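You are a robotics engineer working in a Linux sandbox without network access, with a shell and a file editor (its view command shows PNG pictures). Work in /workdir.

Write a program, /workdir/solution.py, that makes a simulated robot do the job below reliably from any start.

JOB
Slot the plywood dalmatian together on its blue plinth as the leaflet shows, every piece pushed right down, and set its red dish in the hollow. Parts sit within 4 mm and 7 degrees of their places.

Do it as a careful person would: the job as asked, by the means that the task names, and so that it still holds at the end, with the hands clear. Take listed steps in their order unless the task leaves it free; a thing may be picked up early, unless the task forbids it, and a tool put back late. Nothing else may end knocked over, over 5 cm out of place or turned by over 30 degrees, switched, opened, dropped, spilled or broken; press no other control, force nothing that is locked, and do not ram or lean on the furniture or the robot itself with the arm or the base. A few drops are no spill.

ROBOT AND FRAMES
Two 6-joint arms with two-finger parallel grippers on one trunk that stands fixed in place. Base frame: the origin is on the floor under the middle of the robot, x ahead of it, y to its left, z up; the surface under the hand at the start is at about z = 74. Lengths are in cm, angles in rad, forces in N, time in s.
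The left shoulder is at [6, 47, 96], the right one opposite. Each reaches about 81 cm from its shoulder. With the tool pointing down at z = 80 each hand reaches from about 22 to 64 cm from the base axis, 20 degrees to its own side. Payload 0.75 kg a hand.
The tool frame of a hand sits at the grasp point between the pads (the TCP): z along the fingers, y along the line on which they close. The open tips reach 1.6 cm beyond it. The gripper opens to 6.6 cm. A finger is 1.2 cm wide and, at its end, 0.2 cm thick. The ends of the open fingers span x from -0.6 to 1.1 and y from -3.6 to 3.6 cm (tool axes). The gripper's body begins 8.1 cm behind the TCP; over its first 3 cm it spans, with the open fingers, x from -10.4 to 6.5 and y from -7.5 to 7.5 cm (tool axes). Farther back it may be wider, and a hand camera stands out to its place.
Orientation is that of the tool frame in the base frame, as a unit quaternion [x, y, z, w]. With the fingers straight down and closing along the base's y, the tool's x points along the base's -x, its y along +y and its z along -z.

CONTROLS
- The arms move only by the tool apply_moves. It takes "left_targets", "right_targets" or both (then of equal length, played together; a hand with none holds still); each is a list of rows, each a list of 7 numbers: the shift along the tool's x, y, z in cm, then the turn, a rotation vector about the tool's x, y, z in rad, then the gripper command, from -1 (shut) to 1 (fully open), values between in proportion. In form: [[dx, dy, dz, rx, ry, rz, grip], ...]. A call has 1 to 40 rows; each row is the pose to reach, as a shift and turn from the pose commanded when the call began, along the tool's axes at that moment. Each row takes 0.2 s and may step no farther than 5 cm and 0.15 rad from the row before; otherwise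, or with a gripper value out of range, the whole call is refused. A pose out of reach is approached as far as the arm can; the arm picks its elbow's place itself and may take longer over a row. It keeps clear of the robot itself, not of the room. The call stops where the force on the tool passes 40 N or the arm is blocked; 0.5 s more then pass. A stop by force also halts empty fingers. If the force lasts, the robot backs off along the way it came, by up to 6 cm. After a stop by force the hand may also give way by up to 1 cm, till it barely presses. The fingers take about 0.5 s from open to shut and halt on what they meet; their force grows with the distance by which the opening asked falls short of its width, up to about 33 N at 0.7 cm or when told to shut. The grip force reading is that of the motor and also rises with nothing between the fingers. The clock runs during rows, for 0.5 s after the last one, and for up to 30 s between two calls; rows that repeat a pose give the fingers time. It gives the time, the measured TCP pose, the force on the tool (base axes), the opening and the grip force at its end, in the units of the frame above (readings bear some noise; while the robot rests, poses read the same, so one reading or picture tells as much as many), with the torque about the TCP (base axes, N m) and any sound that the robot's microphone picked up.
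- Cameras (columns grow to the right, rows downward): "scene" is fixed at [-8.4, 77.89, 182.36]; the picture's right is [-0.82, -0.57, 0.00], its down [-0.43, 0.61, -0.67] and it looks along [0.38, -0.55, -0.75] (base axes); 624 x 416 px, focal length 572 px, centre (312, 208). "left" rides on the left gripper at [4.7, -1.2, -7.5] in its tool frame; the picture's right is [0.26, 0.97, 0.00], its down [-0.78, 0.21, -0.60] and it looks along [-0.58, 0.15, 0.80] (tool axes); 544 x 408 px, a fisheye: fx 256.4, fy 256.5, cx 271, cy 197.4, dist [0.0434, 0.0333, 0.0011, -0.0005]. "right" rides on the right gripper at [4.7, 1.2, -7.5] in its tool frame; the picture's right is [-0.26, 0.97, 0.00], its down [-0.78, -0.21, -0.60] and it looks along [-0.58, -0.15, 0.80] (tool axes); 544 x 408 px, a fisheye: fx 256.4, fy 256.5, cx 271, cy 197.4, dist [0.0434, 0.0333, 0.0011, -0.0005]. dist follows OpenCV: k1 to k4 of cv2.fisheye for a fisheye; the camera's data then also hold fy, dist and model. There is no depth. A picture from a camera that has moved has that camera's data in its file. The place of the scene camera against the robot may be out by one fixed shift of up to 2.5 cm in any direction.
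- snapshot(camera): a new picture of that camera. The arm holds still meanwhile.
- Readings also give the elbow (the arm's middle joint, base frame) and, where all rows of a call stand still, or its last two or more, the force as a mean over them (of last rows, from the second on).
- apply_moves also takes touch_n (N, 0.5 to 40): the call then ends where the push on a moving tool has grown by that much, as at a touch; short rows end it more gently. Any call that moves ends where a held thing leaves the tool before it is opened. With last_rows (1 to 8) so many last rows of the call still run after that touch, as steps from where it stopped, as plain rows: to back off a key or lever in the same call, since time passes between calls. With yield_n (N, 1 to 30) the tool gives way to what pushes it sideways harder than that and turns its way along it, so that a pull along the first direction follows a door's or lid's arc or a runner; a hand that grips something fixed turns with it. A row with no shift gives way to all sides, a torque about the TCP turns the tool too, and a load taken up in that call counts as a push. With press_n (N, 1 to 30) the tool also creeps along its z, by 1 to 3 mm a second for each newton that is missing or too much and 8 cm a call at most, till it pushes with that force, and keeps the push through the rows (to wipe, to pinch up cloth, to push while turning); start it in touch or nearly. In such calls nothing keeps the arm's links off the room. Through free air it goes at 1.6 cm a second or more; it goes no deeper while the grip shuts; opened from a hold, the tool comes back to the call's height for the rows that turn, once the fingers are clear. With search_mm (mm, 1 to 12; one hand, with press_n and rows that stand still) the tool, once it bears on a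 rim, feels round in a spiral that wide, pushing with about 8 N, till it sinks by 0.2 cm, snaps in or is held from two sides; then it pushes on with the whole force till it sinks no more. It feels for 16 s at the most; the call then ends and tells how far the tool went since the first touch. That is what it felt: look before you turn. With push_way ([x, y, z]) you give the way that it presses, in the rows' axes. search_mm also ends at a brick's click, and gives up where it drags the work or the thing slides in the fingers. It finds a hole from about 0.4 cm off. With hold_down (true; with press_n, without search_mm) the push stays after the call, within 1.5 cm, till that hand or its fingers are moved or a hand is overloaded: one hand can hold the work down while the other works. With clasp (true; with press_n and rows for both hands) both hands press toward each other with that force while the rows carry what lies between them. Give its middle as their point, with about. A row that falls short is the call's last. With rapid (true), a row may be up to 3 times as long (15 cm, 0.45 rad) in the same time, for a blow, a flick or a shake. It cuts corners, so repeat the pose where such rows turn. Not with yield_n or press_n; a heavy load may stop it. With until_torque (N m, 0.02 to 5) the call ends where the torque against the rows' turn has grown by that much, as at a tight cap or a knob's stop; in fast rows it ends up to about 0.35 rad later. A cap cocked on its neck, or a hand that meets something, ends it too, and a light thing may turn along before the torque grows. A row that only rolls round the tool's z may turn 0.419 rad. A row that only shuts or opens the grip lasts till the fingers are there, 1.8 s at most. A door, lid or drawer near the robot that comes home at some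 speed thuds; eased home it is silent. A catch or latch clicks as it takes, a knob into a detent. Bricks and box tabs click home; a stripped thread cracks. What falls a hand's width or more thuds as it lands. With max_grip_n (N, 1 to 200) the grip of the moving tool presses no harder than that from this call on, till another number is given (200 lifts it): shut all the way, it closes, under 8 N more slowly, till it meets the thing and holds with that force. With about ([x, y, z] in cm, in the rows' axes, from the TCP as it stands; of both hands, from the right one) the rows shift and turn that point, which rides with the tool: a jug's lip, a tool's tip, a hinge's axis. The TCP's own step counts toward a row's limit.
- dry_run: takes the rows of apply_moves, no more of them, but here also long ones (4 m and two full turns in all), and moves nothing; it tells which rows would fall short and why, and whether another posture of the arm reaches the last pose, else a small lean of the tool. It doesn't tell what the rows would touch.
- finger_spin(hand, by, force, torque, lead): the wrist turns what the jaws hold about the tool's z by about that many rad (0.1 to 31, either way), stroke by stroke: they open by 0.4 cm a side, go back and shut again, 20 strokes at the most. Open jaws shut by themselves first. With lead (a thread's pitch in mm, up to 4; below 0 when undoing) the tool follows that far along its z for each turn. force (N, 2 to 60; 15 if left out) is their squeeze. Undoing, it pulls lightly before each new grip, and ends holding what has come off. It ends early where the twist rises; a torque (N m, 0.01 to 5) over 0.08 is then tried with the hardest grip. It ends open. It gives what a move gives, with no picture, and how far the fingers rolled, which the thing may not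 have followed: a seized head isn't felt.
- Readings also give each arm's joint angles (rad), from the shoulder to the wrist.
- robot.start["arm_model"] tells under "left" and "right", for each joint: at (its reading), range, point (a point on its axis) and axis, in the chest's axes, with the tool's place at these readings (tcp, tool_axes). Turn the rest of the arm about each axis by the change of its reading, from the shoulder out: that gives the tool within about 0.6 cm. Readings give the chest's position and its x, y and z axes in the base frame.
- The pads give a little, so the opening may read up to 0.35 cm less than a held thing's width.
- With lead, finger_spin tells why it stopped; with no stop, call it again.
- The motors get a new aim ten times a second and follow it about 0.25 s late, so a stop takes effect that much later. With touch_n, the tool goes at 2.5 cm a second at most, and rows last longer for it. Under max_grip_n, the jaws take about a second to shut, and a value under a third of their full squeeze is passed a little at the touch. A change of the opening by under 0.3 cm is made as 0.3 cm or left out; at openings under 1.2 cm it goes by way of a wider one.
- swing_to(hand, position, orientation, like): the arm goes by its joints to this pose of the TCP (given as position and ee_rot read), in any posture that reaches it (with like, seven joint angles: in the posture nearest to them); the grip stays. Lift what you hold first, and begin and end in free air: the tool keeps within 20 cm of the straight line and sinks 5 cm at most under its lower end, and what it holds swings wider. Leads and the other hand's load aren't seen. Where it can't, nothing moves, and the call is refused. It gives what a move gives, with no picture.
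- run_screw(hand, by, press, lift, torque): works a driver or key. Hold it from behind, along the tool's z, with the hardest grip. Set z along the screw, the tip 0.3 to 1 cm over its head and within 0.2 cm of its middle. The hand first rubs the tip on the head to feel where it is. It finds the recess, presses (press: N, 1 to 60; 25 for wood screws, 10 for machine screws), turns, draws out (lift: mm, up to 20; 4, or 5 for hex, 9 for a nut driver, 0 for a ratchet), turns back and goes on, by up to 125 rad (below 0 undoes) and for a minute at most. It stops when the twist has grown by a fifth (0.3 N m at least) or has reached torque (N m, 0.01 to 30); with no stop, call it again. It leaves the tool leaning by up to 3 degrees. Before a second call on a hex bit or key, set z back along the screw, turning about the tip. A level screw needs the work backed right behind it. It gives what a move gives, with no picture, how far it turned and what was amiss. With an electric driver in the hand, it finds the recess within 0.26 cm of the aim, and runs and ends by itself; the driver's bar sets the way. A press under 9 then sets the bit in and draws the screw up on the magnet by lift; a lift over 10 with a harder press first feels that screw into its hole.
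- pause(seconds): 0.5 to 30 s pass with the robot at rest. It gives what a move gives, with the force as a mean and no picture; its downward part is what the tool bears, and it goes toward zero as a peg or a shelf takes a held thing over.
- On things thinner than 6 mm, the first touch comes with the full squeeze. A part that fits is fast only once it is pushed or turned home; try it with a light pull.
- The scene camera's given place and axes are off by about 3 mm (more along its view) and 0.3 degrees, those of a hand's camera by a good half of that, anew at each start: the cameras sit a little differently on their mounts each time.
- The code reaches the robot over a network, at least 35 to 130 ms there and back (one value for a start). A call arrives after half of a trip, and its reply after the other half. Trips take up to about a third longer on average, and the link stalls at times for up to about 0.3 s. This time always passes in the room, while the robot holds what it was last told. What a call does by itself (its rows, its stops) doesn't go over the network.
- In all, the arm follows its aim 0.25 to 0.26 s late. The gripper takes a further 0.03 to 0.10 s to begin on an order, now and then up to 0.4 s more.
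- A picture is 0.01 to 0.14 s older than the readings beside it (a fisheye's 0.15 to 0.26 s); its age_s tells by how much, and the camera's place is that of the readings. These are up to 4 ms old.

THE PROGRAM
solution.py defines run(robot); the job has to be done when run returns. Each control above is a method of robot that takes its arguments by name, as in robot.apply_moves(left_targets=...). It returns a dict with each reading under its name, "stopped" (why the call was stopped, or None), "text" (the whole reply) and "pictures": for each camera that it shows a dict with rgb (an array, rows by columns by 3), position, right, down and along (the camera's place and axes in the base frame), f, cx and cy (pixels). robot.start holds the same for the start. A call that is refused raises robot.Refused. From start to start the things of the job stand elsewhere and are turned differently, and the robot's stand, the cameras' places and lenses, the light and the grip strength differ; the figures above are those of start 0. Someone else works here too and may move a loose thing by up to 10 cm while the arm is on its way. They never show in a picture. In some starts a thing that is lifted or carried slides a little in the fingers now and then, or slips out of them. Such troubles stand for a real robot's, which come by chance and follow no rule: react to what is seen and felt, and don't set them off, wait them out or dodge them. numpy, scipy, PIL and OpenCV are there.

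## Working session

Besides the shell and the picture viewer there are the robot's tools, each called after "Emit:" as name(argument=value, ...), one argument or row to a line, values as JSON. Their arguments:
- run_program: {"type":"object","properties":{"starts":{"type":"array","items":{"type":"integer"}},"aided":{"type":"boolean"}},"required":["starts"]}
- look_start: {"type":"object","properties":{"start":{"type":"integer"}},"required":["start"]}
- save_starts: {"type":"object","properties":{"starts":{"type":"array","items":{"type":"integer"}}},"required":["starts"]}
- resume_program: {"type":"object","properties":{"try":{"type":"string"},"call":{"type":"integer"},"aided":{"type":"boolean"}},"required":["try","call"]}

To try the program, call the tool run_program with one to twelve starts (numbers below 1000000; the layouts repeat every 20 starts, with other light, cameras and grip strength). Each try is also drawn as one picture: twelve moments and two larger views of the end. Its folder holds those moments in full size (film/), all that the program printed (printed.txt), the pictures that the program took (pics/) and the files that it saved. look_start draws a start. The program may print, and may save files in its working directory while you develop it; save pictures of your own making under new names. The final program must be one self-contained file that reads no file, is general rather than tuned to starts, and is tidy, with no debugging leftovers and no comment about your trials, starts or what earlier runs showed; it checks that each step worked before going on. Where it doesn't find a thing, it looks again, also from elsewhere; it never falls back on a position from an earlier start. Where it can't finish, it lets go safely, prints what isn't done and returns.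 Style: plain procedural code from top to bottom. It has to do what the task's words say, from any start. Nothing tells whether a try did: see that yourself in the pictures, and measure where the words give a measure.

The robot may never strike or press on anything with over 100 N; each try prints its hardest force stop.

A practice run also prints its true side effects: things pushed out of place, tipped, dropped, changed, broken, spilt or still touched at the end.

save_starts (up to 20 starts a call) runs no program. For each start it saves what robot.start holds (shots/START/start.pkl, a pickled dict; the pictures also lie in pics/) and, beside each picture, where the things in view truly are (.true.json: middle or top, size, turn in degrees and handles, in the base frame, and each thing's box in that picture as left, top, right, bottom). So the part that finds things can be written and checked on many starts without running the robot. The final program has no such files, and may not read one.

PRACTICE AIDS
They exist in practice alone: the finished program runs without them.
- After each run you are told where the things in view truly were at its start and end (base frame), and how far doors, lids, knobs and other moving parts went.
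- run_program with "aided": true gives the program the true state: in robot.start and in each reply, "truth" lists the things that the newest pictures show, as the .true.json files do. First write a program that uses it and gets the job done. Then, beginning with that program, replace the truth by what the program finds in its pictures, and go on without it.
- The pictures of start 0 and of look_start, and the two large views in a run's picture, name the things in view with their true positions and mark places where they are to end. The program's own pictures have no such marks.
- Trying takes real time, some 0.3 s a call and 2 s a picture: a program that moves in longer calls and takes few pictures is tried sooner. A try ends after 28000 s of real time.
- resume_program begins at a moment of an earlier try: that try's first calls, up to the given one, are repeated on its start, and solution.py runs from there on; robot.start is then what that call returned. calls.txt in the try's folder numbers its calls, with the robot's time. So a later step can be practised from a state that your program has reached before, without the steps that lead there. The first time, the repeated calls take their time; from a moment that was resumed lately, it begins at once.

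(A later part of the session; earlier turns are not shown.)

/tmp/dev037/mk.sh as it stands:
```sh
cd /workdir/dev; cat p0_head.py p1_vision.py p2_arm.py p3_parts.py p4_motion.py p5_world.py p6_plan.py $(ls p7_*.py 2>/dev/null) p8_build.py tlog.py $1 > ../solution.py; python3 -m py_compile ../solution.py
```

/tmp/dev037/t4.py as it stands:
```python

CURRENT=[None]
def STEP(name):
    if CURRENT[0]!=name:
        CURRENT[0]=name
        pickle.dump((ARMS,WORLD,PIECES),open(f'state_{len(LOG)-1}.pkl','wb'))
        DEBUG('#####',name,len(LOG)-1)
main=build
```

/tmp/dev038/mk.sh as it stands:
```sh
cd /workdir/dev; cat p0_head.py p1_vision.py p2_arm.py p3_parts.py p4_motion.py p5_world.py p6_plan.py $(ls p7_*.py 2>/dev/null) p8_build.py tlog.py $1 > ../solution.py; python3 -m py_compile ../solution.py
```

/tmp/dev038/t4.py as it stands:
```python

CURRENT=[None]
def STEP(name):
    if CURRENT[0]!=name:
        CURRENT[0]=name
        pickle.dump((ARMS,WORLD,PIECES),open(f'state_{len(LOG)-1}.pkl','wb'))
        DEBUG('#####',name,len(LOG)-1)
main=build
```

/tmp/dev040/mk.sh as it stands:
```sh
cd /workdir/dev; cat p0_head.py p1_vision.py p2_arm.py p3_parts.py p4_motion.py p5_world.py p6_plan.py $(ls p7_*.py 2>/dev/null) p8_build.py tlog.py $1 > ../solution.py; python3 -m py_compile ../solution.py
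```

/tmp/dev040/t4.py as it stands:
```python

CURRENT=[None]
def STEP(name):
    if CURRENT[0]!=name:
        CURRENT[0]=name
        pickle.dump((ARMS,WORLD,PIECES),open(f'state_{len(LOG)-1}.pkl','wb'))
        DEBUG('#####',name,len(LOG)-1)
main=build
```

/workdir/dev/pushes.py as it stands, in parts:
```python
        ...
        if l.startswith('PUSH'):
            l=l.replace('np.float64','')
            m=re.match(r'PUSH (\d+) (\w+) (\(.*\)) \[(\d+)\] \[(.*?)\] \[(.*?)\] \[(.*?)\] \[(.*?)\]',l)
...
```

```bash
cd /workdir; cut -c1-200 runs/041_start142/debug.txt | sed 's/np.float64//g' | head -50; sh dev/mk.sh t4.py
```

```text
resume 039_start142
##### backbone 0
placed #2 [563/628] 0.94 [-0.12  0.92  0.07 -0.38  0.07  5.03]
STRAIGHTEN backbone [-0.12  0.92  0.07 -0.38  0.07  5.03] 3.76 True [0.21 3.61 0.  ]
at grip [-0.03  0.09 -0.14 -0.35 -0.29  0.33]
opening 0.32
  held #9 [130/134] 0 0.97 [ 0.05 -0.01  0.02 -0.05  0.03  0.45]
##### backbone 9
  held #11 [133/137] 0 0.97 [ 0.06 -0.01  0.02  0.05  0.05  0.56]
   refit front legs 0.00 1 0.00 [0. 0. 0. 0. 0. 0.]
   refit front legs 0.00 3 0.00 [0. 0. 0. 0. 0. 0.]
  dog #11 [173/192] [[-0.09  0.   -0.   -0.02  0.01  0.  ]] [[-0.63 -0.06  5.58 -0.63 -0.08  5.46]] [0.0, 0.87]
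  held #13 [134/138] 0 0.97 [ 0.06 -0.02  0.01  0.14  0.06  0.6 ]
   refit front legs 0.00 1 0.00 [0. 0. 0. 0. 0. 0.]
   refit front legs 0.00 3 0.00 [0. 0. 0. 0. 0. 0.]
  dog #13 [171/182] [[-0.09  0.   -0.   -0.02  0.    0.  ]] [[ 0.06 -0.01  4.06  0.06  0.02  4.07]] [0.0, 0.9]
settled 4.15 [[ 0.11 -0.01  4.34  0.11 -0.    4.38]] 15
  held #16 [126/136] 0.03 0.90 [ 0.07 -0.32  0.03  0.1  -0.14  1.1 ]
down 3.53 [[ 0.07 -0.01  3.22  0.07 -0.01  3.37]] [-1.0, -2.0, 1.9]
  held #18 [128/136] 0 0.94 [ 0.12 -0.32  0.03  0.17 -0.13  1.71]
down 2.92 [[0.05 0.17 3.   0.05 0.22 3.13]] [-4.9, -7.8, -0.8]
  held #20 [128/138] 0 0.93 [ 0.15 -0.32  0.04  0.1  -0.08  2.07]
down 2.30 [[0.11 0.06 2.09 0.11 0.18 2.27]] [1.4, 2.0, 1.5]
  held #21 [130/139] 0 0.94 [ 0.17 -0.32  0.04  0.06 -0.05  2.29]
   refit front legs 0.00 1 0.59 [-0.03  0.24 -0.18 -4.24  1.81  0.83]
   refit front legs 0.59 3 0.99 [ 0.02 -0.72 -0.05 -0.9  -1.33 -1.78]
  dog #21 [134/152] [[ 0.91 -0.14 -0.51 -0.02  0.01  0.  ]] [[ 0.    0.04  2.04 -0.    0.17  2.3 ]] [0.99, 0.91]
settled 2.30 [[ 0.08 -0.1   2.46  0.08 -0.1   2.42]] 24
  held #25 [123/131] 0 0.94 [ 0.2  -0.32  0.05 -0.15 -0.14  2.61]
down 1.53 [[ 0.29  0.05  1.94  0.28 -0.02  2.05]] [2.0, 2.2, 10.2]
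MISS 2.05
  held #27 [124/131] 0 0.95 [ 0.2  -0.31  0.05 -0.09 -0.1   2.56]
  dog #27 [171/175] [[ 0.84 -0.06 -0.03  0.    0.    0.  ]] [[ 0.32 -0.08  1.97  0.32 -0.01  1.95]] [0.95, 0.94]
settled 2.40 [[0.11 0.07 2.55 0.11 0.07 2.65]] 30
  held #31 [131/139] 0 0.94 [ 0.19 -0.27  0.03  0.23  0.05  2.2 ]
down 1.60 [[-0.03 -0.02  1.72 -0.03  0.06  1.75]] [3.1, 3.2, 3.5]
  held #33 [137/144] 0 0.95 [ 0.19 -0.22  0.02  0.42  0.27  0.91]
down 0.80 [[ 0.24 -0.06  1.6   0.24  0.07  1.4 ]] [0.0, -2.2, 6.0]
MISS 1.60
  held #35 [135/137] 0.02 0.96 [ 0.   -0.01 -0.    0.25 -0.02  0.17]
  dog #35 [194/202] [[ 0.72 -0.03 -0.02 -0.01 -0.04 -0.  ]] [[ 0.15 -0.07  2.69  0.15 -0.08  2.56]] [0.85, 0.97]
settled 2.35 [[-0.09 -0.03  2.42 -0.09 -0.03  2.35]] 37
  held #38 [131/134] 0 0.98 [ 0.04 -0.03  0.01  0.09 -0.19  1.19]
down 1.57 [[ 0.28 -0.05  1.51  0.28 -0.02  1.87]] [1.9, 3.0, 4.2]
  held #40 [126/133] 0 0.95 [ 0.08 -0.06  0.02 -0.02 -0.24  1.94]
down 0.97 [[0.25 0.05 1.44 0.24 0.01 1.84]] [-3.3, -5.2, 2.9]
MISS 1.84
  held #42 [126/132] 0 0.96 [ 0.13 -0.07  0.02  0.07 -0.27  2.56]
   refit front legs 0.04 1 0.00 [0. 0. 0. 0. 0. 0.]
   refit front legs 0.04 3 0.00 [0. 0. 0. 0. 0. 0.]
```

```bash
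cd /workdir; cut -c1-200 runs/041_start142/debug.txt | sed 's/np.float64//g' | sed -n 50,130p; cat /tmp/tr.py; python3 /tmp/tr.py 041_start142 0 45 legs backbone | head -60
```

```text
   refit front legs 0.04 3 0.00 [0. 0. 0. 0. 0. 0.]
  dog #42 [136/162] [[ 0.57 -0.01 -0.01 -0.02 -0.01 -0.  ]] [[ 0.51 -0.03  1.94  0.5   0.04  2.1 ]] [0.04, 0.87]
settled 2.35 [[ 0.04 -0.03  2.48  0.04 -0.03  2.46]] 46
  held #47 [126/133] 0 0.94 [ 0.16 -0.08  0.02  0.09 -0.15  2.91]
down 1.57 [[ 0.1  -0.06  1.57  0.1  -0.    1.63]] [0.2, -1.1, 2.2]
  held #49 [125/134] 0 0.93 [ 0.19 -0.09  0.02  0.16 -0.02  3.29]
down 0.78 [[ 0.09 -0.02  0.87  0.09  0.02  0.99]] [-0.1, 0.8, 1.8]
  held #51 [131/134] 0 0.98 [ 0.22 -0.12  0.01  0.2   0.15  3.79]
down 0.00 [[-0.05 -0.1  -0.04 -0.05 -0.02  0.17]] [-2.6, -2.7, 1.6]
press [[ 0.1  -0.09 -0.14  0.1  -0.02 -0.02]] [-4.3, -7.1, 1.9]
  held #53 [129/135] 0 0.96 [ 0.24 -0.12  0.01  0.23  0.2   4.06]
   refit hind legs 0.25 1 0.32 [-0.    0.06 -0.01 -0.03 -0.26 -0.06]
   refit hind legs 0.25 3 0.51 [ 0.05  0.32 -0.04 -0.19 -1.27 -0.6 ]
  dog #53 [105/118] [[ 0.43 -0.03 -0.   -0.01 -0.01  0.  ]] [[ 0.63 -0.05 -0.2   0.63  0.01 -0.  ]] [0.95, 0.25]
relaxed [[ 0.02 -0.1   0.13  0.02 -0.1   0.19]] [6.4, 8.5, -2.0]
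##### backbone 58
placed #60 [575/704] 0.73 [ 0.12 -0.03 -0.01 -0.72  0.05 -0.73]
##### large rib a 60
===== large rib a (25, 16.2, array([-1.74,  5.74,  0.  ])) 585.80 61
rack #63 [536/587] 0.93 False
at grip [0.09 0.02 0.08 0.49 0.24 0.16]
opening 0.29
  held #70 [57/60] 0 0.94 [-0.06 -0.03 -0.02  0.2  -0.06 -0.53]
##### large rib a 70
  held #72 [58/60] 0 0.96 [-0.06 -0.04  0.02  0.04 -0.29 -0.6 ]
  dog #72 [1106/1159] [[0.07 0.01 0.  ]] [[0.23 0.07 7.63]] [0.97]
  held #74 [57/61] 0 0.94 [-0.07 -0.04  0.02  0.06 -0.45 -0.72]
  dog #74 [1134/1186] [[0.08 0.01 0.01]] [[ 0.24 -0.18  5.41]] [0.98]
settled 5.35 [[ 0.   -0.05  5.38]] 79
down 4.67 [[ 0.  -0.1  4.8]] [-0.1, -1.1, 1.9]
down 3.98 [[-0.03 -0.13  4.2 ]] [0.1, -0.6, 2.9]
down 3.30 [[-0.03 -0.09  3.52]] [0.4, -0.5, 2.1]
  held #82 [50/51] 0 0.98 [-0.06 -0.04  0.01  0.13 -0.46 -0.76]
  dog #82 [1139/1211] [[0.08 0.   0.01]] [[ 0.05 -0.13  3.52]] [0.96]
settled 3.30 [[0.01 0.04 3.07]] 84
down 2.80 [[0.03 0.02 3.06]] [-2.2, 2.1, 1.6]
  held #86 [54/54] 0 0.99 [-0.04 -0.04 -0.    0.22 -0.43 -0.67]
down 2.16 [[ 0.07 -0.14  2.45]] [-0.4, -1.1, 1.8]
down 2.30 [[0.12 0.04 2.24]] [-0.5, 1.6, 1.4]
  held #88 [56/58] 0 0.97 [-0.03 -0.04 -0.01  0.27 -0.38 -0.7 ]
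  dog #88 [1033/1106] [[0.16 0.02 0.01]] [[ 0.17 -0.05  2.24]] [0.97]
settled 2.30 [[ 0.01 -0.07  2.24]] 89
down 1.53 [[ 0.04 -0.16  1.76]] [0.8, -1.2, 2.0]
down 0.77 [[ 0.   -0.19  1.  ]] [0.3, -1.5, 2.0]
down 0.00 [[ 0.09 -0.09  0.26]] [0.1, -2.3, 2.5]
  held #93 [61/62] 0 0.97 [-0.02 -0.05 -0.01  0.31 -0.32 -0.66]
down -0.64 [[ 0.11 -0.26 -0.02]] [0.7, -0.9, 3.5]
press [[-0.03 -0.28 -0.05]] [-0.1, -1.0, 3.1]
  held #95 [61/62] 0 0.98 [-0.02 -0.06 -0.01  0.32 -0.29 -0.68]
  dog #95 [846/899] [[ 0.1  -0.05  0.02]] [[ 0.11 -0.16 -0.08]] [0.98]
relaxed [[0.05 0.05 0.11]] [-3.1, 5.9, 0.9]
##### large rib a 98
placed #100 [1216/1251] 0.99 [ 0.02  0.05 -0.1  -0.22 -0.22  0.35]
##### review 100
   refit dish 0.42 1 0.42 [ 0.01 -0.    0.   -0.11 -0.04 -0.  ]
   refit dish 0.42 3 0.61 [-0.01 -0.13 -0.37 -6.7   2.28 -0.  ]
review [496/535] {'dish': (0.61, 0.1), 'front legs': (1.0, 0.0), 'hind legs': (0.78, 0.1), 'backbone': (0.96, 0.2), 'large rib a': (0.65, 0.1)}
review [1043/1109] {'dish': (0.73, 0.1), 'front legs': (0.81, 0.0), 'hind legs': (0.95, 0.1), 'backbone': (0.97, 0.2), 'large rib a': (0.87, 0.1)}
review [394/429] {'dish': (0.42, 0.1), 'front legs': (0.95, 0.0), 'hind legs': (0.0, 0.1), 'backbone': (0.95, 0.2), 'large rib a': (0.27, 0.1)}
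review [769/850] {'dish': (0.0, 0.1), 'front legs': (0.92, 0.0), 'hind legs': (0.91, 0.1), 'backbone': (0.83, 0.2), 'large rib a': (0.93, 0.1)}
DONE []
# tr.py RUN first last names... : truth in plinth axes
import pickle,numpy as np,sys
run,a,b=sys.argv[1],int(sys.argv[2]),int(sys.argv[3])
L=pickle.load(open(f'/workdir/runs/{run}/log.pkl','rb'))
P=None
for i,(t,r,c) in enumerate(L):
    tr=r.get('truth',[])
    for x in tr:
        if 'plinth' in x['name']: P=x
    if a<=i<=b and t=='apply_moves':
        y=np.radians(P['yaw']); R=np.array([[np.cos(y),np.sin(y)],[-np.sin(y),np.cos(y)]])
        s=f"{i} P{P['centre']} y{P['yaw']:.0f} t{P['tilt']} "
        for n in sys.argv[4:]:
            for x in tr:
                if x['name'].endswith(n):
                    uv=R@(np.array(x['centre'][:2])-P['centre'][:2])
                    if np.abs(uv[1])<7 and np.abs(uv[0])<16: s+=f"| {n[:4]} {uv[0]:.2f} {uv[1]:+.2f} {x['centre'][2]} y{(x['yaw']-P['yaw']+45)%90-45:.0f} t{x['tilt']} "
        print(s, *[r[h+'_force'] for h in ('left','right') if r[h+'_gripper_width']<5])
1 P[41.0, -0.7, 75.4] y30 t0 | legs 6.59 +0.01 81.1 y0 t2 | legs -6.76 +0.09 81.1 y0 t4 | back -1.25 +0.03 87.1 y0 t7  [-2.7, -3.8, 0.1]
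3 P[41.0, -0.7, 75.4] y30 t0 | legs 6.59 +0.01 81.1 y0 t2 | legs -6.76 +0.09 81.1 y0 t4 | back -1.25 +0.03 87.1 y0 t7  [-5.1, -10.3, -1.9]
4 P[41.0, -0.7, 75.4] y30 t0 | legs 6.59 +0.01 81.1 y0 t2 | legs -6.76 +0.09 81.1 y0 t4 | back -1.25 +0.03 87.1 y0 t7  [4.4, 8.0, -0.3]
5 P[41.0, -0.7, 75.4] y30 t0 | legs 6.59 +0.01 81.1 y0 t2 | legs -6.76 +0.09 81.1 y0 t4 | back -1.25 +0.03 87.1 y0 t7  [0.6, 0.5, 2.1]
6 P[41.0, -0.7, 75.4] y30 t0 | legs 6.59 +0.01 81.1 y0 t2 | legs -6.76 +0.09 81.1 y0 t4 | back -1.25 +0.03 87.1 y0 t7  [0.9, 2.1, 2.4]
7 P[41.0, -0.7, 75.4] y30 t0 | legs 6.64 +0.09 81.1 y0 t2 | legs -6.76 +0.09 81.1 y0 t4 | back -1.29 +0.17 87.1 y0 t7  [0.4, -0.3, 2.6]
8 P[41.0, -0.7, 75.4] y30 t0 | legs 6.50 +0.06 81.1 y0 t4 | legs -6.90 +0.06 81.2 y0 t6 | back -1.75 -0.03 88.9 y0 t6  [-0.4, 0.6, -4.3]
10 P[41.0, -0.7, 75.4] y30 t0 | legs 6.50 +0.06 81.1 y0 t4 | legs -6.23 +0.02 81.1 y0 t2 | back -1.66 -0.08 91.8 y-1 t1  [-5.6, -7.1, -1.5]
12 P[41.0, -0.7, 75.4] y30 t0 | legs 6.50 +0.06 81.1 y0 t4 | legs -6.23 +0.02 81.1 y0 t2 | back -0.81 +0.00 90.3 y0 t1  [-0.1, 0.7, 2.0]
14 P[41.0, -0.7, 75.4] y30 t0 | legs 6.50 +0.06 81.1 y0 t4 | legs -6.23 +0.02 81.1 y0 t2 | back -0.94 -0.03 90.6 y0 t1  [1.0, 0.7, 1.6]
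15 P[41.0, -0.7, 75.4] y30 t0 | legs 6.50 +0.06 81.1 y0 t4 | legs -6.23 +0.02 81.1 y0 t2 | back -0.94 -0.03 89.6 y0 t3  [-1.0, -2.0, 1.9]
17 P[41.0, -0.7, 75.4] y30 t0 | legs 6.50 +0.06 81.1 y0 t4 | legs -6.18 +0.10 81.2 y0 t3 | back -0.93 +0.19 89.4 y0 t3  [-4.9, -7.8, -0.8]
19 P[41.0, -0.7, 75.4] y30 t0 | legs 6.50 +0.06 81.2 y0 t4 | legs -6.09 +0.05 81.1 y0 t3 | back -0.93 +0.19 88.5 y0 t2  [1.4, 2.0, 1.5]
22 P[41.0, -0.7, 75.4] y30 t0 | legs 6.72 +0.04 81.1 y0 t1 | legs -6.09 +0.05 81.1 y0 t4 | back -0.40 +0.11 88.6 y0 t2  [1.1, 1.6, 1.9]
23 P[41.0, -0.7, 75.4] y30 t0 | legs 6.81 -0.01 81.1 y0 t0 | legs -6.09 +0.05 81.2 y0 t4 | back -0.41 -0.11 88.5 y0 t1  [-0.4, -1.4, 1.6]
24 P[41.0, -0.7, 75.4] y30 t0 | legs 6.95 +0.03 81.1 y0 t1 | legs -6.09 +0.05 81.1 y0 t4 | back -0.22 +0.01 88.1 y-1 t1  [2.0, 2.2, 10.2]
26 P[41.0, -0.7, 75.4] y30 t0 | legs 6.86 +0.08 81.1 y0 t0 | legs -6.09 +0.05 81.1 y0 t4 | back -0.53 +0.08 88.3 y0 t1  [2.7, 4.5, 0.7]
28 P[41.0, -0.7, 75.4] y30 t0 | legs 6.95 +0.03 81.1 y0 t1 | legs -6.09 +0.05 81.1 y0 t4 | back -0.22 +0.01 88.7 y0 t1  [1.2, 2.1, 2.3]
29 P[41.0, -0.7, 75.4] y30 t0 | legs 6.86 +0.08 81.1 y0 t1 | legs -6.04 +0.14 81.2 y0 t4 | back -0.35 +0.20 88.9 y0 t1  [0.8, 0.3, 1.8]
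30 P[41.0, -0.7, 75.4] y30 t0 | legs 6.86 +0.08 81.1 y0 t0 | legs -6.09 +0.05 81.1 y0 t3 | back -0.48 +0.16 88.0 y0 t0  [3.1, 3.2, 3.5]
32 P[41.0, -0.7, 75.4] y30 t0 | legs 6.86 +0.08 81.1 y-1 t1 | legs -6.09 +0.05 81.1 y0 t4 | back -0.17 +0.10 87.8 y0 t2  [0.0, -2.2, 6.0]
34 P[41.0, -0.7, 75.4] y30 t0 | legs 6.81 -0.01 81.1 y-1 t0 | legs -6.09 +0.05 81.1 y0 t4 | back -0.45 +0.03 88.7 y0 t1  [1.8, 2.3, 2.4]
36 P[41.0, -0.7, 75.4] y30 t0 | legs 6.81 -0.01 81.1 y0 t0 | legs -6.09 +0.05 81.1 y0 t4 | back -0.14 -0.04 88.4 y0 t1  [0.4, 0.3, 1.1]
37 P[41.0, -0.7, 75.4] y30 t0 | legs 7.03 -0.02 81.1 y0 t3 | legs -6.00 +0.00 81.1 y0 t4 | back 0.14 +0.04 87.8 y0 t2  [1.9, 3.0, 4.2]
39 P[41.0, -0.7, 75.4] y30 t0 | legs 7.03 -0.02 81.1 y0 t3 | legs -6.09 +0.05 81.1 y0 t4 | back 0.14 +0.04 87.7 y0 t2  [-3.3, -5.2, 2.9]
41 P[41.0, -0.7, 75.4] y30 t0 | legs 6.86 +0.08 81.2 y-1 t1 | legs -6.31 +0.07 81.1 y0 t1 | back -0.17 +0.10 88.1 y0 t1  [2.9, 4.3, 0.8]
43 P[41.0, -0.7, 75.4] y30 t0 | legs 6.86 +0.08 81.2 y-1 t1 | legs -6.40 +0.12 81.2 y0 t1 | back -0.57 +0.21 88.3 y0 t0  [1.1, 0.2, 1.3]
44 P[41.0, -0.7, 75.4] y30 t0 | legs 6.81 -0.01 81.1 y-1 t0 | legs -6.40 +0.12 81.1 y0 t0 | back -0.40 +0.11 88.7 y0 t1  [0.4, 2.2, 2.5]
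45 P[41.0, -0.7, 75.4] y30 t0 | legs 6.81 -0.01 81.1 y-1 t0 | legs -6.40 +0.12 81.1 y0 t0 | back -0.53 +0.08 88.6 y0 t0  [1.4, 2.3, 1.9]
```

```bash
cd /workdir; sh dev/mk.sh t4.py; tail -12 solution.py
```

```text
def run(robot):
    try: main(Spy(robot))
    except Exception: DEBUG(traceback.format_exc())
    finally: pickle.dump(LOG,open('log.pkl','wb')); pickle.dump(FITS,open('fits.pkl','wb')); pickle.dump(FACES,open('faces.pkl','wb'))

CURRENT=[None]
def STEP(name):
    if CURRENT[0]!=name:
        CURRENT[0]=name
        pickle.dump((ARMS,WORLD,PIECES),open(f'state_{len(LOG)-1}.pkl','wb'))
        DEBUG('#####',name,len(LOG)-1)
main=build
```

Emit:
run_program(
  starts=[150,151,152,153,154,155,156,157,158,159,118,145],
  aided=true,
)

```text
start 150: the program ran to its end; ended at 1113 s after 544 calls; force stops 0; side effects: none; picture: runs/042_start150/film.png
truly, at the start (base frame, cm): blue dog plinth middle [43.4, 5.7, 75.4], turned -15.0 degrees; hind legs middle [51.8, 48.7, 80.7], turned -90.0 degrees; front legs middle [51.8, 40.5, 80.7], turned -90.0 degrees; rump middle [51.8, 33.3, 77.9], turned -90.0 degrees; large rib middle [44.3, 48.6, 78.2], turned -90.0 degrees; small rib middle [44.3, 40.7, 77.4], turned -90.0 degrees; large rib middle [44.3, 33.4, 78.2], turned -90.0 degrees; black ears middle [36.8, 48.7, 77.3], turned -90.0 degrees; large rib middle [36.8, 40.4, 78.2], turned -90.0 degrees; small rib middle [36.8, 33.3, 77.4], turned -90.0 degrees; backbone middle [51.8, -19.5, 78.4], turned -90.0 degrees; dog head middle [44.3, -13.3, 78.5], turned -90.0 degrees; dog tail middle [44.3, -21.7, 78.5], turned -90.0 degrees; red collar middle [44.3, -27.9, 77.7], turned -90.0 degrees; plywood bone middle [36.8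, -13.3, 76.7], turned -90.0 degrees; toy dog dish middle [37.7, -24.5, 76.4], turned -90.0 degrees
truly, at the end (base frame, cm): blue dog plinth middle [36.7, 0.7, 75.4], turned 14.0 degrees; hind legs middle [43.3, 2.3, 81.1], turned 104.0 degrees; front legs middle [30.5, -0.8, 81.1], turned -76.0 degrees; rump middle [45.5, 2.8, 85.3], turned 104.0 degrees; large rib middle [32.6, -0.3, 84.8], turned -76.0 degrees; small rib middle [39.0, 1.2, 85.2], turned 104.0 degrees; large rib middle [34.7, 0.2, 84.8], turned -76.0 degrees; black ears middle [27.8, -1.6, 94.2], turned 104.0 degrees; large rib middle [36.9, 0.7, 84.8], turned 105.0 degrees; small rib middle [41.2, 1.7, 85.2], turned 104.0 degrees; backbone middle [36.3, 0.6, 86.0], turned 14.0 degrees; dog head middle [26.4, -2.0, 92.5], turned 14.0 degrees; dog tail middle [45.9, 2.9, 89.1], turned 14.0 degrees; red collar middle [28.2, -1.4, 89.1], turned -76.0 degrees; plywood bone middle [24.2, -2.5, 93.5], turned -76.0 degrees; toy dog dish middle [26.6, -5.1, 77.4], turned 33.0 degrees
The dog is built and its dish is set.

start 151: the program ran to its end; ended at 1219 s after 567 calls; force stops 0; side effects: none; picture: runs/042_start151/film.png
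truly, at the start (base frame, cm): blue dog plinth middle [45.8, 14.6, 75.4], turned -134.0 degrees; hind legs middle [51.8, 53.7, 80.7], turned -90.0 degrees; front legs middle [51.8, 45.5, 80.7], turned -90.0 degrees; rump middle [51.8, 38.3, 77.9], turned -90.0 degrees; large rib middle [44.3, 53.6, 78.2], turned -90.0 degrees; small rib middle [44.3, 45.7, 77.4], turned -90.0 degrees; large rib middle [44.3, 38.4, 78.2], turned -90.0 degrees; black ears middle [36.8, 53.7, 77.3], turned -90.0 degrees; large rib middle [36.8, 45.4, 78.2], turned -90.0 degrees; small rib middle [36.8, 38.3, 77.4], turned -90.0 degrees; backbone middle [52.3, -15.7, 78.4], turned -89.0 degrees; dog head middle [44.7, -9.6, 78.5], turned -89.0 degrees; dog tail middle [44.8, -18.0, 78.5], turned -89.0 degrees; red collar middle [44.9, -24.2, 77.7], turned -89.0 degrees; plywood bone middle [37.2, -9.7, 76.7], turned -89.0 degrees; toy dog dish middle [38.2, -20.9, 76.4], turned -89.0 degrees
truly, at the end (base frame, cm): blue dog plinth middle [35.9, 3.1, 75.3], turned -179.0 degrees; hind legs middle [29.0, 3.0, 81.0], turned 91.0 degrees; front legs middle [42.2, 3.2, 81.1], turned 91.0 degrees; rump middle [26.7, 3.0, 85.2], turned -89.0 degrees; large rib middle [40.0, 3.2, 84.7], turned 91.0 degrees; small rib middle [33.4, 3.1, 85.1], turned 91.0 degrees; large rib middle [37.8, 3.1, 84.7], turned 91.0 degrees; black ears middle [44.8, 3.2, 94.2], turned 91.0 degrees; large rib middle [35.6, 3.1, 84.7], turned 91.0 degrees; small rib middle [31.2, 3.0, 85.1], turned 91.0 degrees; backbone middle [36.2, 3.1, 85.9], turned -179.0 degrees; dog head middle [46.3, 3.3, 92.5], turned -179.0 degrees; dog tail middle [26.2, 3.0, 88.9], turned 179.0 degrees; red collar middle [44.5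, 3.2, 89.1], turned -89.0 degrees; plywood bone middle [48.6, 3.3, 93.5], turned -89.0 degrees; toy dog dish middle [46.9, 6.5, 77.4], turned -32.0 degrees
The dog is built and its dish is set.

start 152: the program ran to its end; ended at 1516 s after 708 calls; force stops 0; side effects: none; picture: runs/042_start152/film.png
truly, at the start (base frame, cm): blue dog plinth middle [52.7, 3.1, 75.4], turned -148.0 degrees; hind legs middle [61.8, 43.7, 80.7], turned -90.0 degrees; front legs middle [61.8, 35.5, 80.7], turned -90.0 degrees; rump middle [61.8, 28.3, 77.9], turned -90.0 degrees; large rib middle [54.3, 43.6, 78.2], turned -90.0 degrees; small rib middle [54.3, 35.7, 77.4], turned -90.0 degrees; large rib middle [54.3, 28.4, 78.2], turned -90.0 degrees; black ears middle [46.8, 43.7, 77.3], turned -90.0 degrees; large rib middle [46.8, 35.4, 78.2], turned -90.0 degrees; small rib middle [46.8, 28.3, 77.4], turned -90.0 degrees; backbone middle [64.6, -25.0, 78.4], turned -92.0 degrees; dog head middle [57.3, -18.6, 78.5], turned -92.0 degrees; dog tail middle [57.0, -26.9, 78.5], turned -92.0 degrees; red collar middle [56.7, -33.2, 77.7], turned -92.0 degrees; plywood bone middle [49.8, -18.3, 76.7], turned -92.0 degrees; toy dog dish middle [50.3, -29.5, 76.4], turned -92.0 degrees
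truly, at the end (base frame, cm): blue dog plinth middle [39.0, -11.4, 75.4], turned -93.0 degrees; hind legs middle [38.6, -18.2, 81.1], turned -3.0 degrees; front legs middle [39.3, -5.1, 81.1], turned -3.0 degrees; rump middle [38.5, -20.4, 85.3], turned -3.0 degrees; large rib middle [39.2, -7.3, 84.8], turned -3.0 degrees; small rib middle [38.8, -13.9, 85.2], turned -3.0 degrees; large rib middle [39.1, -9.4, 84.8], turned -3.0 degrees; black ears middle [39.5, -2.3, 94.2], turned -3.0 degrees; large rib middle [38.9, -11.7, 84.8], turned 177.0 degrees; small rib middle [38.7, -16.0, 85.2], turned 177.0 degrees; backbone middle [39.0, -11.0, 86.0], turned -93.0 degrees; dog head middle [39.6, -0.8, 92.5], turned -93.0 degrees; dog tail middle [38.5, -20.9, 89.1], turned -92.0 degrees; red collar middle [39.5, -2.7, 89.1], turned 177.0 degrees; plywood bone middle [39.7, 1.5, 93.5], turned 177.0 degrees; toy dog dish middle [36.3, -0.1, 77.4], turned -3.0 degrees
The dog is built and its dish is set.

start 153: the program ran to its end; ended at 1140 s after 558 calls; force stops 0; side effects: none; picture: runs/042_start153/film.png
truly, at the start (base frame, cm): blue dog plinth middle [39.3, 9.3, 75.4], turned -106.0 degrees; hind legs middle [46.8, 48.7, 80.7], turned -90.0 degrees; front legs middle [46.8, 40.5, 80.7], turned -90.0 degrees; rump middle [46.8, 33.3, 77.9], turned -90.0 degrees; large rib middle [39.3, 48.6, 78.2], turned -90.0 degrees; small rib middle [39.3, 40.7, 77.4], turned -90.0 degrees; large rib middle [39.3, 33.4, 78.2], turned -90.0 degrees; black ears middle [31.8, 48.7, 77.3], turned -90.0 degrees; large rib middle [31.8, 40.4, 78.2], turned -90.0 degrees; small rib middle [31.8, 33.3, 77.4], turned -90.0 degrees; backbone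 middle [48.3, -21.3, 78.4], turned -86.0 degrees; dog head middle [40.5, -15.6, 78.5], turned -86.0 degrees; dog tail middle [41.0, -23.9, 78.5], turned -86.0 degrees; red collar middle [41.4, -30.2, 77.7], turned -86.0 degrees; plywood bone middle [33.0, -16.0, 76.7], turned -86.0 degrees; toy dog dish middle [34.6, -27.1, 76.4], turned -86.0 degrees
truly, at the end (base frame, cm): blue dog plinth middle [33.4, -2.1, 75.4], turned 1.0 degrees; hind legs middle [40.2, -1.9, 81.1], turned -89.0 degrees; front legs middle [27.0, -2.1, 81.1], turned 90.0 degrees; rump middle [42.4, -1.9, 85.3], turned 91.0 degrees; large rib middle [29.2, -2.1, 84.8], turned 91.0 degrees; small rib middle [35.8, -2.0, 85.2], turned -89.0 degrees; large rib middle [31.4, -2.1, 84.8], turned 91.0 degrees; black ears middle [24.3, -2.2, 94.2], turned 91.0 degrees; large rib middle [33.6, -2.0, 84.8], turned 91.0 degrees; small rib middle [38.0, -2.0, 85.2], turned -89.0 degrees; backbone middle [33.0, -2.0, 86.0], turned 1.0 degrees; dog head middle [22.8, -2.2, 92.5], turned 1.0 degrees; dog tail middle [42.9, -1.9, 89.1], turned 0.0 degrees; red collar middle [24.6, -2.2, 89.1], turned -89.0 degrees; plywood bone middle [20.5, -2.2, 93.5], turned -89.0 degrees; toy dog dish middle [22.3, -5.5, 77.4], turned 107.0 degrees
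The dog is built and its dish is set.

start 154: the program ran to its end; ended at 1222 s after 606 calls; force stops 0; side effects: none; picture: runs/042_start154/film.png
truly, at the start (base frame, cm): blue dog plinth middle [42.5, 5.5, 75.4], turned -37.0 degrees; hind legs middle [51.8, 43.7, 80.7], turned -90.0 degrees; front legs middle [51.8, 35.5, 80.7], turned -90.0 degrees; rump middle [51.8, 28.3, 77.9], turned -90.0 degrees; large rib middle [44.3, 43.6, 78.2], turned -90.0 degrees; small rib middle [44.3, 35.7, 77.4], turned -90.0 degrees; large rib middle [44.3, 28.4, 78.2], turned -90.0 degrees; black ears middle [36.8, 43.7, 77.3], turned -90.0 degrees; large rib middle [36.8, 35.4, 78.2], turned -90.0 degrees; small rib middle [36.8, 28.3, 77.4], turned -90.0 degrees; backbone middle [53.2, -24.8, 78.4], turned -88.0 degrees; dog head middle [45.4, -18.9, 78.5], turned -88.0 degrees; dog tail middle [45.8, -27.3, 78.5], turned -88.0 degrees; red collar middle [46.0, -33.5, 77.7], turned -88.0 degrees; plywood bone middle [37.9, -19.2, 76.7], turned -88.0 degrees; toy dog dish middle [39.3, -30.4, 76.4], turned -88.0 degrees
truly, at the end (base frame, cm): blue dog plinth middle [37.2, -3.8, 75.4], turned 20.0 degrees; hind legs middle [43.7, -1.5, 81.1], turned 109.0 degrees; front legs middle [31.2, -5.9, 81.1], turned -70.0 degrees; rump middle [45.8, -0.8, 85.3], turned 109.0 degrees; large rib middle [33.3, -5.2, 84.8], turned 109.0 degrees; small rib middle [39.5, -3.0, 85.2], turned 109.0 degrees; large rib middle [35.4, -4.5, 84.8], turned 109.0 degrees; black ears middle [28.5, -6.7, 94.2], turned -70.0 degrees; large rib middle [37.4, -3.7, 84.8], turned 109.0 degrees; small rib middle [41.6, -2.3, 85.2], turned -71.0 degrees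; backbone middle [36.9, -3.9, 86.0], turned 19.0 degrees; dog head middle [27.1, -7.2, 92.5], turned 20.0 degrees; dog tail middle [46.2, -0.6, 89.1], turned 19.0 degrees; red collar middle [28.9, -6.6, 89.1], turned -71.0 degrees; plywood bone middle [25.0, -8.0, 93.5], turned -71.0 degrees; toy dog dish middle [27.8, -10.6, 77.4], turned 32.0 degrees
The dog is built and its dish is set.

start 155: the program ran to its end; ended at 1149 s after 561 calls; force stops 0; side effects: none; picture: runs/042_start155/film.png
truly, at the start (base frame, cm): blue dog plinth middle [41.7, 16.5, 75.4], turned -92.0 degrees; hind legs middle [46.8, 53.7, 80.7], turned -90.0 degrees; front legs middle [46.8, 45.5, 80.7], turned -90.0 degrees; rump middle [46.8, 38.3, 77.9], turned -90.0 degrees; large rib middle [39.3, 53.6, 78.2], turned -90.0 degrees; small rib middle [39.3, 45.7, 77.4], turned -90.0 degrees; large rib middle [39.3, 38.4, 78.2], turned -90.0 degrees; black ears middle [31.8, 53.7, 77.3], turned -90.0 degrees; large rib middle [31.8, 45.4, 78.2], turned -90.0 degrees; small rib middle [31.8, 38.3, 77.4], turned -90.0 degrees; backbone middle [47.3, -14.1, 78.4], turned -82.0 degrees; dog head middle [39.0, -9.1, 78.5], turned -82.0 degrees; dog tail middle [40.2, -17.4, 78.5], turned -82.0 degrees; red collar middle [41.2, -23.6, 77.7], turned -82.0 degrees; plywood bone middle [31.6, -10.2, 76.7], turned -82.0 degrees; toy dog dish middle [34.1, -21.1, 76.4], turned -82.0 degrees
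truly, at the end (base frame, cm): blue dog plinth middle [32.4, 2.3, 75.4], turned 10.0 degrees; hind legs middle [39.1, 3.5, 81.1], turned -80.0 degrees; front legs middle [26.1, 1.2, 81.1], turned 101.0 degrees; rump middle [41.2, 3.9, 85.3], turned 99.0 degrees; large rib middle [28.2, 1.5, 84.8], turned 101.0 degrees; small rib middle [34.8, 2.8, 85.2], turned 100.0 degrees; large rib middle [30.4, 1.9, 84.8], turned 101.0 degrees; black ears middle [23.4, 0.5, 94.2], turned 100.0 degrees; large rib middle [32.6, 2.4, 84.8], turned 101.0 degrees; small rib middle [36.9, 3.2, 85.2], turned 100.0 degrees; backbone middle [32.0, 2.3, 86.0], turned 11.0 degrees; dog head middle [21.9, 0.3, 92.5], turned 11.0 degrees; dog tail middle [41.7, 4.0, 89.1], turned 9.0 degrees; red collar middle [23.8, 0.7, 89.1], turned -80.0 degrees; plywood bone middle [19.7, -0.2, 93.5], turned -79.0 degrees; toy dog dish middle [22.0, -3.0, 77.4], turned 91.0 degrees
The dog is built and its dish is set.

start 156: the program ran to its end; ended at 1360 s after 714 calls; force stops 0; side effects: none; picture: runs/042_start156/film.png
truly, at the start (base frame, cm): blue dog plinth middle [49.2, -4.0, 75.4], turned 178.0 degrees; hind legs middle [56.8, 38.7, 80.7], turned -90.0 degrees; front legs middle [56.8, 30.5, 80.7], turned -90.0 degrees; rump middle [56.8, 23.3, 77.9], turned -90.0 degrees; large rib middle [49.3, 38.6, 78.2], turned -90.0 degrees; small rib middle [49.3, 30.7, 77.4], turned -90.0 degrees; large rib middle [49.3, 23.4, 78.2], turned -90.0 degrees; black ears middle [41.8, 38.7, 77.3], turned -90.0 degrees; large rib middle [41.8, 30.4, 78.2], turned -90.0 degrees; small rib middle [41.8, 23.3, 77.4], turned -90.0 degrees; backbone middle [56.8,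 -31.8, 78.4], turned -92.0 degrees; dog head middle [49.5, -25.4, 78.5], turned -92.0 degrees; dog tail middle [49.3, -33.8, 78.5], turned -92.0 degrees; red collar middle [49.1, -40.0, 77.7], turned -92.0 degrees; plywood bone middle [42.0, -25.1, 76.7], turned -92.0 degrees; toy dog dish middle [42.6, -36.3, 76.4], turned -92.0 degrees
truly, at the end (base frame, cm): blue dog plinth middle [44.8, -7.6, 75.4], turned 19.0 degrees; hind legs middle [51.2, -5.3, 81.1], turned -71.0 degrees; front legs middle [38.7, -9.7, 81.1], turned -71.0 degrees; rump middle [53.3, -4.5, 85.3], turned -71.0 degrees; large rib middle [40.8, -8.9, 84.8], turned 110.0 degrees; small rib middle [47.0, -6.7, 85.2], turned -71.0 degrees; large rib middle [42.9, -8.2, 84.8], turned -72.0 degrees; black ears middle [36.2, -10.6, 94.2], turned 108.0 degrees; large rib middle [44.9, -7.5, 84.8], turned 109.0 degrees; small rib middle [49.1, -6.0, 85.2], turned -71.0 degrees; backbone middle [44.4, -7.7, 86.0], turned 19.0 degrees; dog head middle [34.7, -11.0, 92.5], turned 18.0 degrees; dog tail middle [53.7, -4.3, 89.1], turned 20.0 degrees; red collar middle [36.5, -10.5, 89.1], turned 109.0 degrees; plywood bone middle [32.6, -11.8, 93.5], turned -73.0 degrees; toy dog dish middle [35.3, -14.3, 77.4], turned -73.0 degrees
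The dog is built and its dish is set.

start 157: the program ran to its end; ended at 1328 s after 653 calls; force stops 0; side effects: none; picture: runs/042_start157/film.png
truly, at the start (base frame, cm): blue dog plinth middle [49.5, 8.6, 75.4], turned -127.0 degrees; hind legs middle [56.8, 48.7, 80.7], turned -90.0 degrees; front legs middle [56.8, 40.5, 80.7], turned -90.0 degrees; rump middle [56.8, 33.3, 77.9], turned -90.0 degrees; large rib middle [49.3, 48.6, 78.2], turned -90.0 degrees; small rib middle [49.3, 40.7, 77.4], turned -90.0 degrees; large rib middle [49.3, 33.4, 78.2], turned -90.0 degrees; black ears middle [41.8, 48.7, 77.3], turned -90.0 degrees; large rib middle [41.8, 40.4, 78.2], turned -90.0 degrees; small rib middle [41.8, 33.3, 77.4], turned -90.0 degrees; backbone middle [56.9, -23.6, 78.4], turned -99.0 degrees; dog head middle [50.5, -16.3, 78.5], turned -99.0 degrees; dog tail middle [49.2, -24.6, 78.5], turned -99.0 degrees; red collar middle [48.2, -30.8, 77.7], turned -99.0 degrees; plywood bone middle [43.0, -15.2, 76.7], turned -99.0 degrees; toy dog dish middle [42.2, -26.4, 76.4], turned -99.0 degrees
truly, at the end (base frame, cm): blue dog plinth middle [34.9, -0.8, 75.4], turned 76.0 degrees; hind legs middle [36.6, 5.7, 81.1], turned 166.0 degrees; front legs middle [33.4, -7.1, 81.1], turned -14.0 degrees; rump middle [37.1, 7.9, 85.3], turned -14.0 degrees; large rib middle [33.9, -4.9, 84.8], turned 166.0 degrees; small rib middle [35.5, 1.4, 85.2], turned -14.0 degrees; large rib middle [34.4, -2.8, 84.8], turned -14.0 degrees; black ears middle [32.8, -9.7, 94.2], turned 166.0 degrees; large rib middle [35.0, -0.7, 84.8], turned 166.0 degrees; small rib middle [36.0, 3.6, 85.2], turned -14.0 degrees; backbone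 middle [34.8, -1.2, 86.0], turned 76.0 degrees; dog head middle [32.4, -11.2, 92.5], turned 77.0 degrees; dog tail middle [37.3, 8.3, 89.1], turned 76.0 degrees; red collar middle [32.8, -9.4, 89.1], turned 166.0 degrees; plywood bone middle [31.9, -13.4, 93.5], turned 166.0 degrees; toy dog dish middle [35.5, -12.4, 77.4], turned -14.0 degrees
The dog is built and its dish is set.

start 158: the program ran to its end; ended at 1138 s after 560 calls; force stops 0; side effects: none; picture: runs/042_start158/film.png
truly, at the start (base frame, cm): blue dog plinth middle [37.4, 9.4, 75.4], turned -91.0 degrees; hind legs middle [47.3, 48.7, 80.7], turned -89.0 degrees; front legs middle [47.5, 40.5, 80.7], turned -89.0 degrees; rump middle [47.6, 33.3, 77.9], turned -89.0 degrees; large rib middle [39.8, 48.5, 78.2], turned -89.0 degrees; small rib middle [40.0, 40.5, 77.4], turned -89.0 degrees; large rib middle [40.1, 33.3, 78.2], turned -89.0 degrees; black ears middle [32.3, 48.5, 77.3], turned -89.0 degrees; large rib middle [32.5, 40.2, 78.2], turned -89.0 degrees; small rib middle [32.6, 33.0, 77.4], turned -89.0 degrees; backbone middle [47.7, -19.5, 78.4], turned -84.0 degrees; dog head middle [39.6, -14.1, 78.5], turned -84.0 degrees; dog tail middle [40.4, -22.5, 78.5], turned -84.0 degrees; red collar middle [41.0, -28.7, 77.7], turned -84.0 degrees; plywood bone middle [32.1, -14.8, 76.7], turned -84.0 degrees; toy dog dish middle [34.1, -25.9, 76.4], turned -84.0 degrees
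truly, at the end (base frame, cm): blue dog plinth middle [33.3, -1.7, 75.4], turned 10.0 degrees; hind legs middle [40.0, -0.6, 81.1], turned 100.0 degrees; front legs middle [27.0, -2.7, 81.1], turned 100.0 degrees; rump middle [42.2, -0.3, 85.3], turned 99.0 degrees; large rib middle [29.2, -2.4, 84.8], turned -81.0 degrees; small rib middle [35.7, -1.3, 85.2], turned -81.0 degrees; large rib middle [31.3, -2.0, 84.8], turned 99.0 degrees; black ears middle [24.2, -3.1, 94.2], turned 100.0 degrees; large rib middle [33.5, -1.7, 84.8], turned 99.0 degrees; small rib middle [37.9, -1.0, 85.2], turned 99.0 degrees; backbone middle [32.9, -1.8, 86.0], turned 9.0 degrees; dog head middle [22.7, -3.4, 92.5], turned 10.0 degrees; dog tail middle [42.7, -0.2, 89.1], turned 9.0 degrees; red collar middle [24.6, -3.1, 89.1], turned -81.0 degrees; plywood bone middle [20.5, -3.8, 93.5], turned -80.0 degrees; toy dog dish middle [22.8, -6.7, 77.4], turned 114.0 degrees
The dog is built and its dish is set.

start 159: the program ran to its end; ended at 1240 s after 586 calls; force stops 0; side effects: none; picture: runs/042_start159/film.png
truly, at the start (base frame, cm): blue dog plinth middle [43.6, 10.0, 75.4], turned -62.0 degrees; hind legs middle [56.8, 48.7, 80.7], turned -90.0 degrees; front legs middle [56.8, 40.5, 80.7], turned -90.0 degrees; rump middle [56.8, 33.3, 77.9], turned -90.0 degrees; large rib middle [49.3, 48.6, 78.2], turned -90.0 degrees; small rib middle [49.3, 40.7, 77.4], turned -90.0 degrees; large rib middle [49.3, 33.4, 78.2], turned -90.0 degrees; black ears middle [41.8, 48.7, 77.3], turned -90.0 degrees; large rib middle [41.8, 40.4, 78.2], turned -90.0 degrees; small rib middle [41.8, 33.3, 77.4], turned -90.0 degrees; backbone middle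 [57.7, -20.3, 78.4], turned -89.0 degrees; dog head middle [50.1, -14.2, 78.5], turned -89.0 degrees; dog tail middle [50.2, -22.6, 78.5], turned -89.0 degrees; red collar middle [50.4, -28.9, 77.7], turned -89.0 degrees; plywood bone middle [42.6, -14.4, 76.7], turned -89.0 degrees; toy dog dish middle [43.7, -25.6, 76.4], turned -89.0 degrees
truly, at the end (base frame, cm): blue dog plinth middle [40.7, -2.0, 75.3], turned 1.0 degrees; hind legs middle [47.5, -1.9, 81.1], turned -89.0 degrees; front legs middle [34.3, -2.1, 81.0], turned -89.0 degrees; rump middle [49.7, -1.8, 85.3], turned -89.0 degrees; large rib middle [36.4, -2.1, 84.7], turned -88.0 degrees; small rib middle [43.1, -1.9, 85.1], turned 91.0 degrees; large rib middle [38.6, -2.1, 84.7], turned 92.0 degrees; black ears middle [31.3, -2.3, 94.1], turned 91.0 degrees; large rib middle [40.8, -2.0, 84.7], turned 92.0 degrees; small rib middle [45.3, -1.9, 85.1], turned 91.0 degrees; backbone middle [40.3, -2.0, 85.9], turned 1.0 degrees; dog head middle [29.9, -2.3, 92.3], turned 1.0 degrees; dog tail middle [50.1, -1.8, 89.1], turned 1.0 degrees; red collar middle [31.8, -2.2, 89.0], turned -89.0 degrees; plywood bone middle [27.5, -2.4, 93.3], turned -89.0 degrees; toy dog dish middle [29.6, -5.6, 77.2], turned 7.0 degrees
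The dog is built and its dish is set.

start 118: the program ran to its end; ended at 1259 s after 626 calls; force stops 0; side effects: none; picture: runs/042_start118/film.png
truly, at the start (base frame, cm): blue dog plinth middle [37.4, 9.4, 75.4], turned -91.0 degrees; hind legs middle [47.3, 48.7, 80.7], turned -89.0 degrees; front legs middle [47.5, 40.5, 80.7], turned -89.0 degrees; rump middle [47.6, 33.3, 77.9], turned -89.0 degrees; large rib middle [39.8, 48.5, 78.2], turned -89.0 degrees; small rib middle [40.0, 40.5, 77.4], turned -89.0 degrees; large rib middle [40.1, 33.3, 78.2], turned -89.0 degrees; black ears middle [32.3, 48.5, 77.3], turned -89.0 degrees; large rib middle [32.5, 40.2, 78.2], turned -89.0 degrees; small rib middle [32.6, 33.0, 77.4], turned -89.0 degrees; backbone middle [47.7, -19.5, 78.4], turned -84.0 degrees; dog head middle [39.6, -14.1, 78.5], turned -84.0 degrees; dog tail middle [40.4, -22.5, 78.5], turned -84.0 degrees; red collar middle [41.0, -28.7, 77.7], turned -84.0 degrees; plywood bone middle [32.1, -14.8, 76.7], turned -84.0 degrees; toy dog dish middle [34.1, -25.9, 76.4], turned -84.0 degrees
truly, at the end (base frame, cm): blue dog plinth middle [32.9, -2.0, 75.4], turned 6.0 degrees; hind legs middle [39.7, -1.3, 81.1], turned 96.0 degrees; front legs middle [26.5, -2.7, 81.1], turned 96.0 degrees; rump middle [41.9, -1.1, 85.3], turned 96.0 degrees; large rib middle [28.7, -2.4, 84.8], turned 96.0 degrees; small rib middle [35.3, -1.8, 85.2], turned 96.0 degrees; large rib middle [30.9, -2.2, 84.8], turned 96.0 degrees; black ears middle [23.8, -3.1, 94.2], turned 96.0 degrees; large rib middle [33.1, -2.0, 84.8], turned 96.0 degrees; small rib middle [37.5, -1.5, 85.2], turned -89.0 degrees; backbone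 middle [32.5, -2.1, 86.0], turned 6.0 degrees; dog head middle [22.3, -3.2, 92.5], turned 6.0 degrees; dog tail middle [42.3, -1.0, 89.1], turned 6.0 degrees; red collar middle [24.2, -3.0, 89.1], turned -84.0 degrees; plywood bone middle [20.1, -3.4, 93.5], turned -84.0 degrees; toy dog dish middle [22.1, -6.5, 77.4], turned 112.0 degrees
The dog is built and its dish is set.

start 145: the program ran to its end; ended at 1245 s after 620 calls; force stops 0; side effects: none; picture: runs/042_start145/film.png
truly, at the start (base frame, cm): blue dog plinth middle [43.3, 2.6, 75.4], turned 10.0 degrees; hind legs middle [51.8, 43.7, 80.7], turned -90.0 degrees; front legs middle [51.8, 35.5, 80.7], turned -90.0 degrees; rump middle [51.8, 28.3, 77.9], turned -90.0 degrees; large rib middle [44.3, 43.7, 78.2], turned -90.0 degrees; small rib middle [44.3, 35.7, 77.4], turned -90.0 degrees; large rib middle [44.3, 28.5, 78.2], turned -90.0 degrees; black ears middle [36.8, 43.7, 77.3], turned -90.0 degrees; large rib middle [36.8, 35.5, 78.2], turned -90.0 degrees; small rib middle [36.8, 28.3, 77.4], turned -90.0 degrees; backbone middle [52.5, -26.7, 78.4], turned -93.0 degrees; dog head middle [45.3, -20.1, 78.5], turned -93.0 degrees; dog tail middle [44.9, -28.5, 78.5], turned -93.0 degrees; red collar middle [44.6, -34.8, 77.7], turned -93.0 degrees; plywood bone middle [37.9, -19.8, 76.7], turned -93.0 degrees; toy dog dish middle [38.2, -31.0, 76.4], turned -93.0 degrees
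truly, at the end (base frame, cm): blue dog plinth middle [37.2, -3.7, 75.4], turned 30.0 degrees; hind legs middle [43.1, -0.3, 81.1], turned 120.0 degrees; front legs middle [31.7, -7.0, 81.1], turned -60.0 degrees; rump middle [45.0, 0.8, 85.3], turned -60.0 degrees; large rib middle [33.6, -5.9, 84.8], turned 120.0 degrees; small rib middle [39.3, -2.5, 85.2], turned 120.0 degrees; large rib middle [35.5, -4.8, 84.8], turned 120.0 degrees; black ears middle [36.5, 43.8, 77.3], turned -91.0 degrees; large rib middle [37.4, -3.6, 84.8], turned 120.0 degrees; small rib middle [41.2, -1.4, 85.2], turned 120.0 degrees; backbone middle [36.9, -3.9, 86.0], turned 30.0 degrees; dog head middle [28.1, -9.1, 92.5], turned 30.0 degrees; dog tail middle [45.5, 1.0, 89.1], turned 30.0 degrees; red collar middle [29.7, -8.2, 89.2], turned -60.0 degrees; plywood bone middle [28.8, -8.6, 78.2], turned 97.0 degrees; toy dog dish middle [29.2, -12.2, 77.4], turned 36.0 degrees
Not done: bone, ears
```

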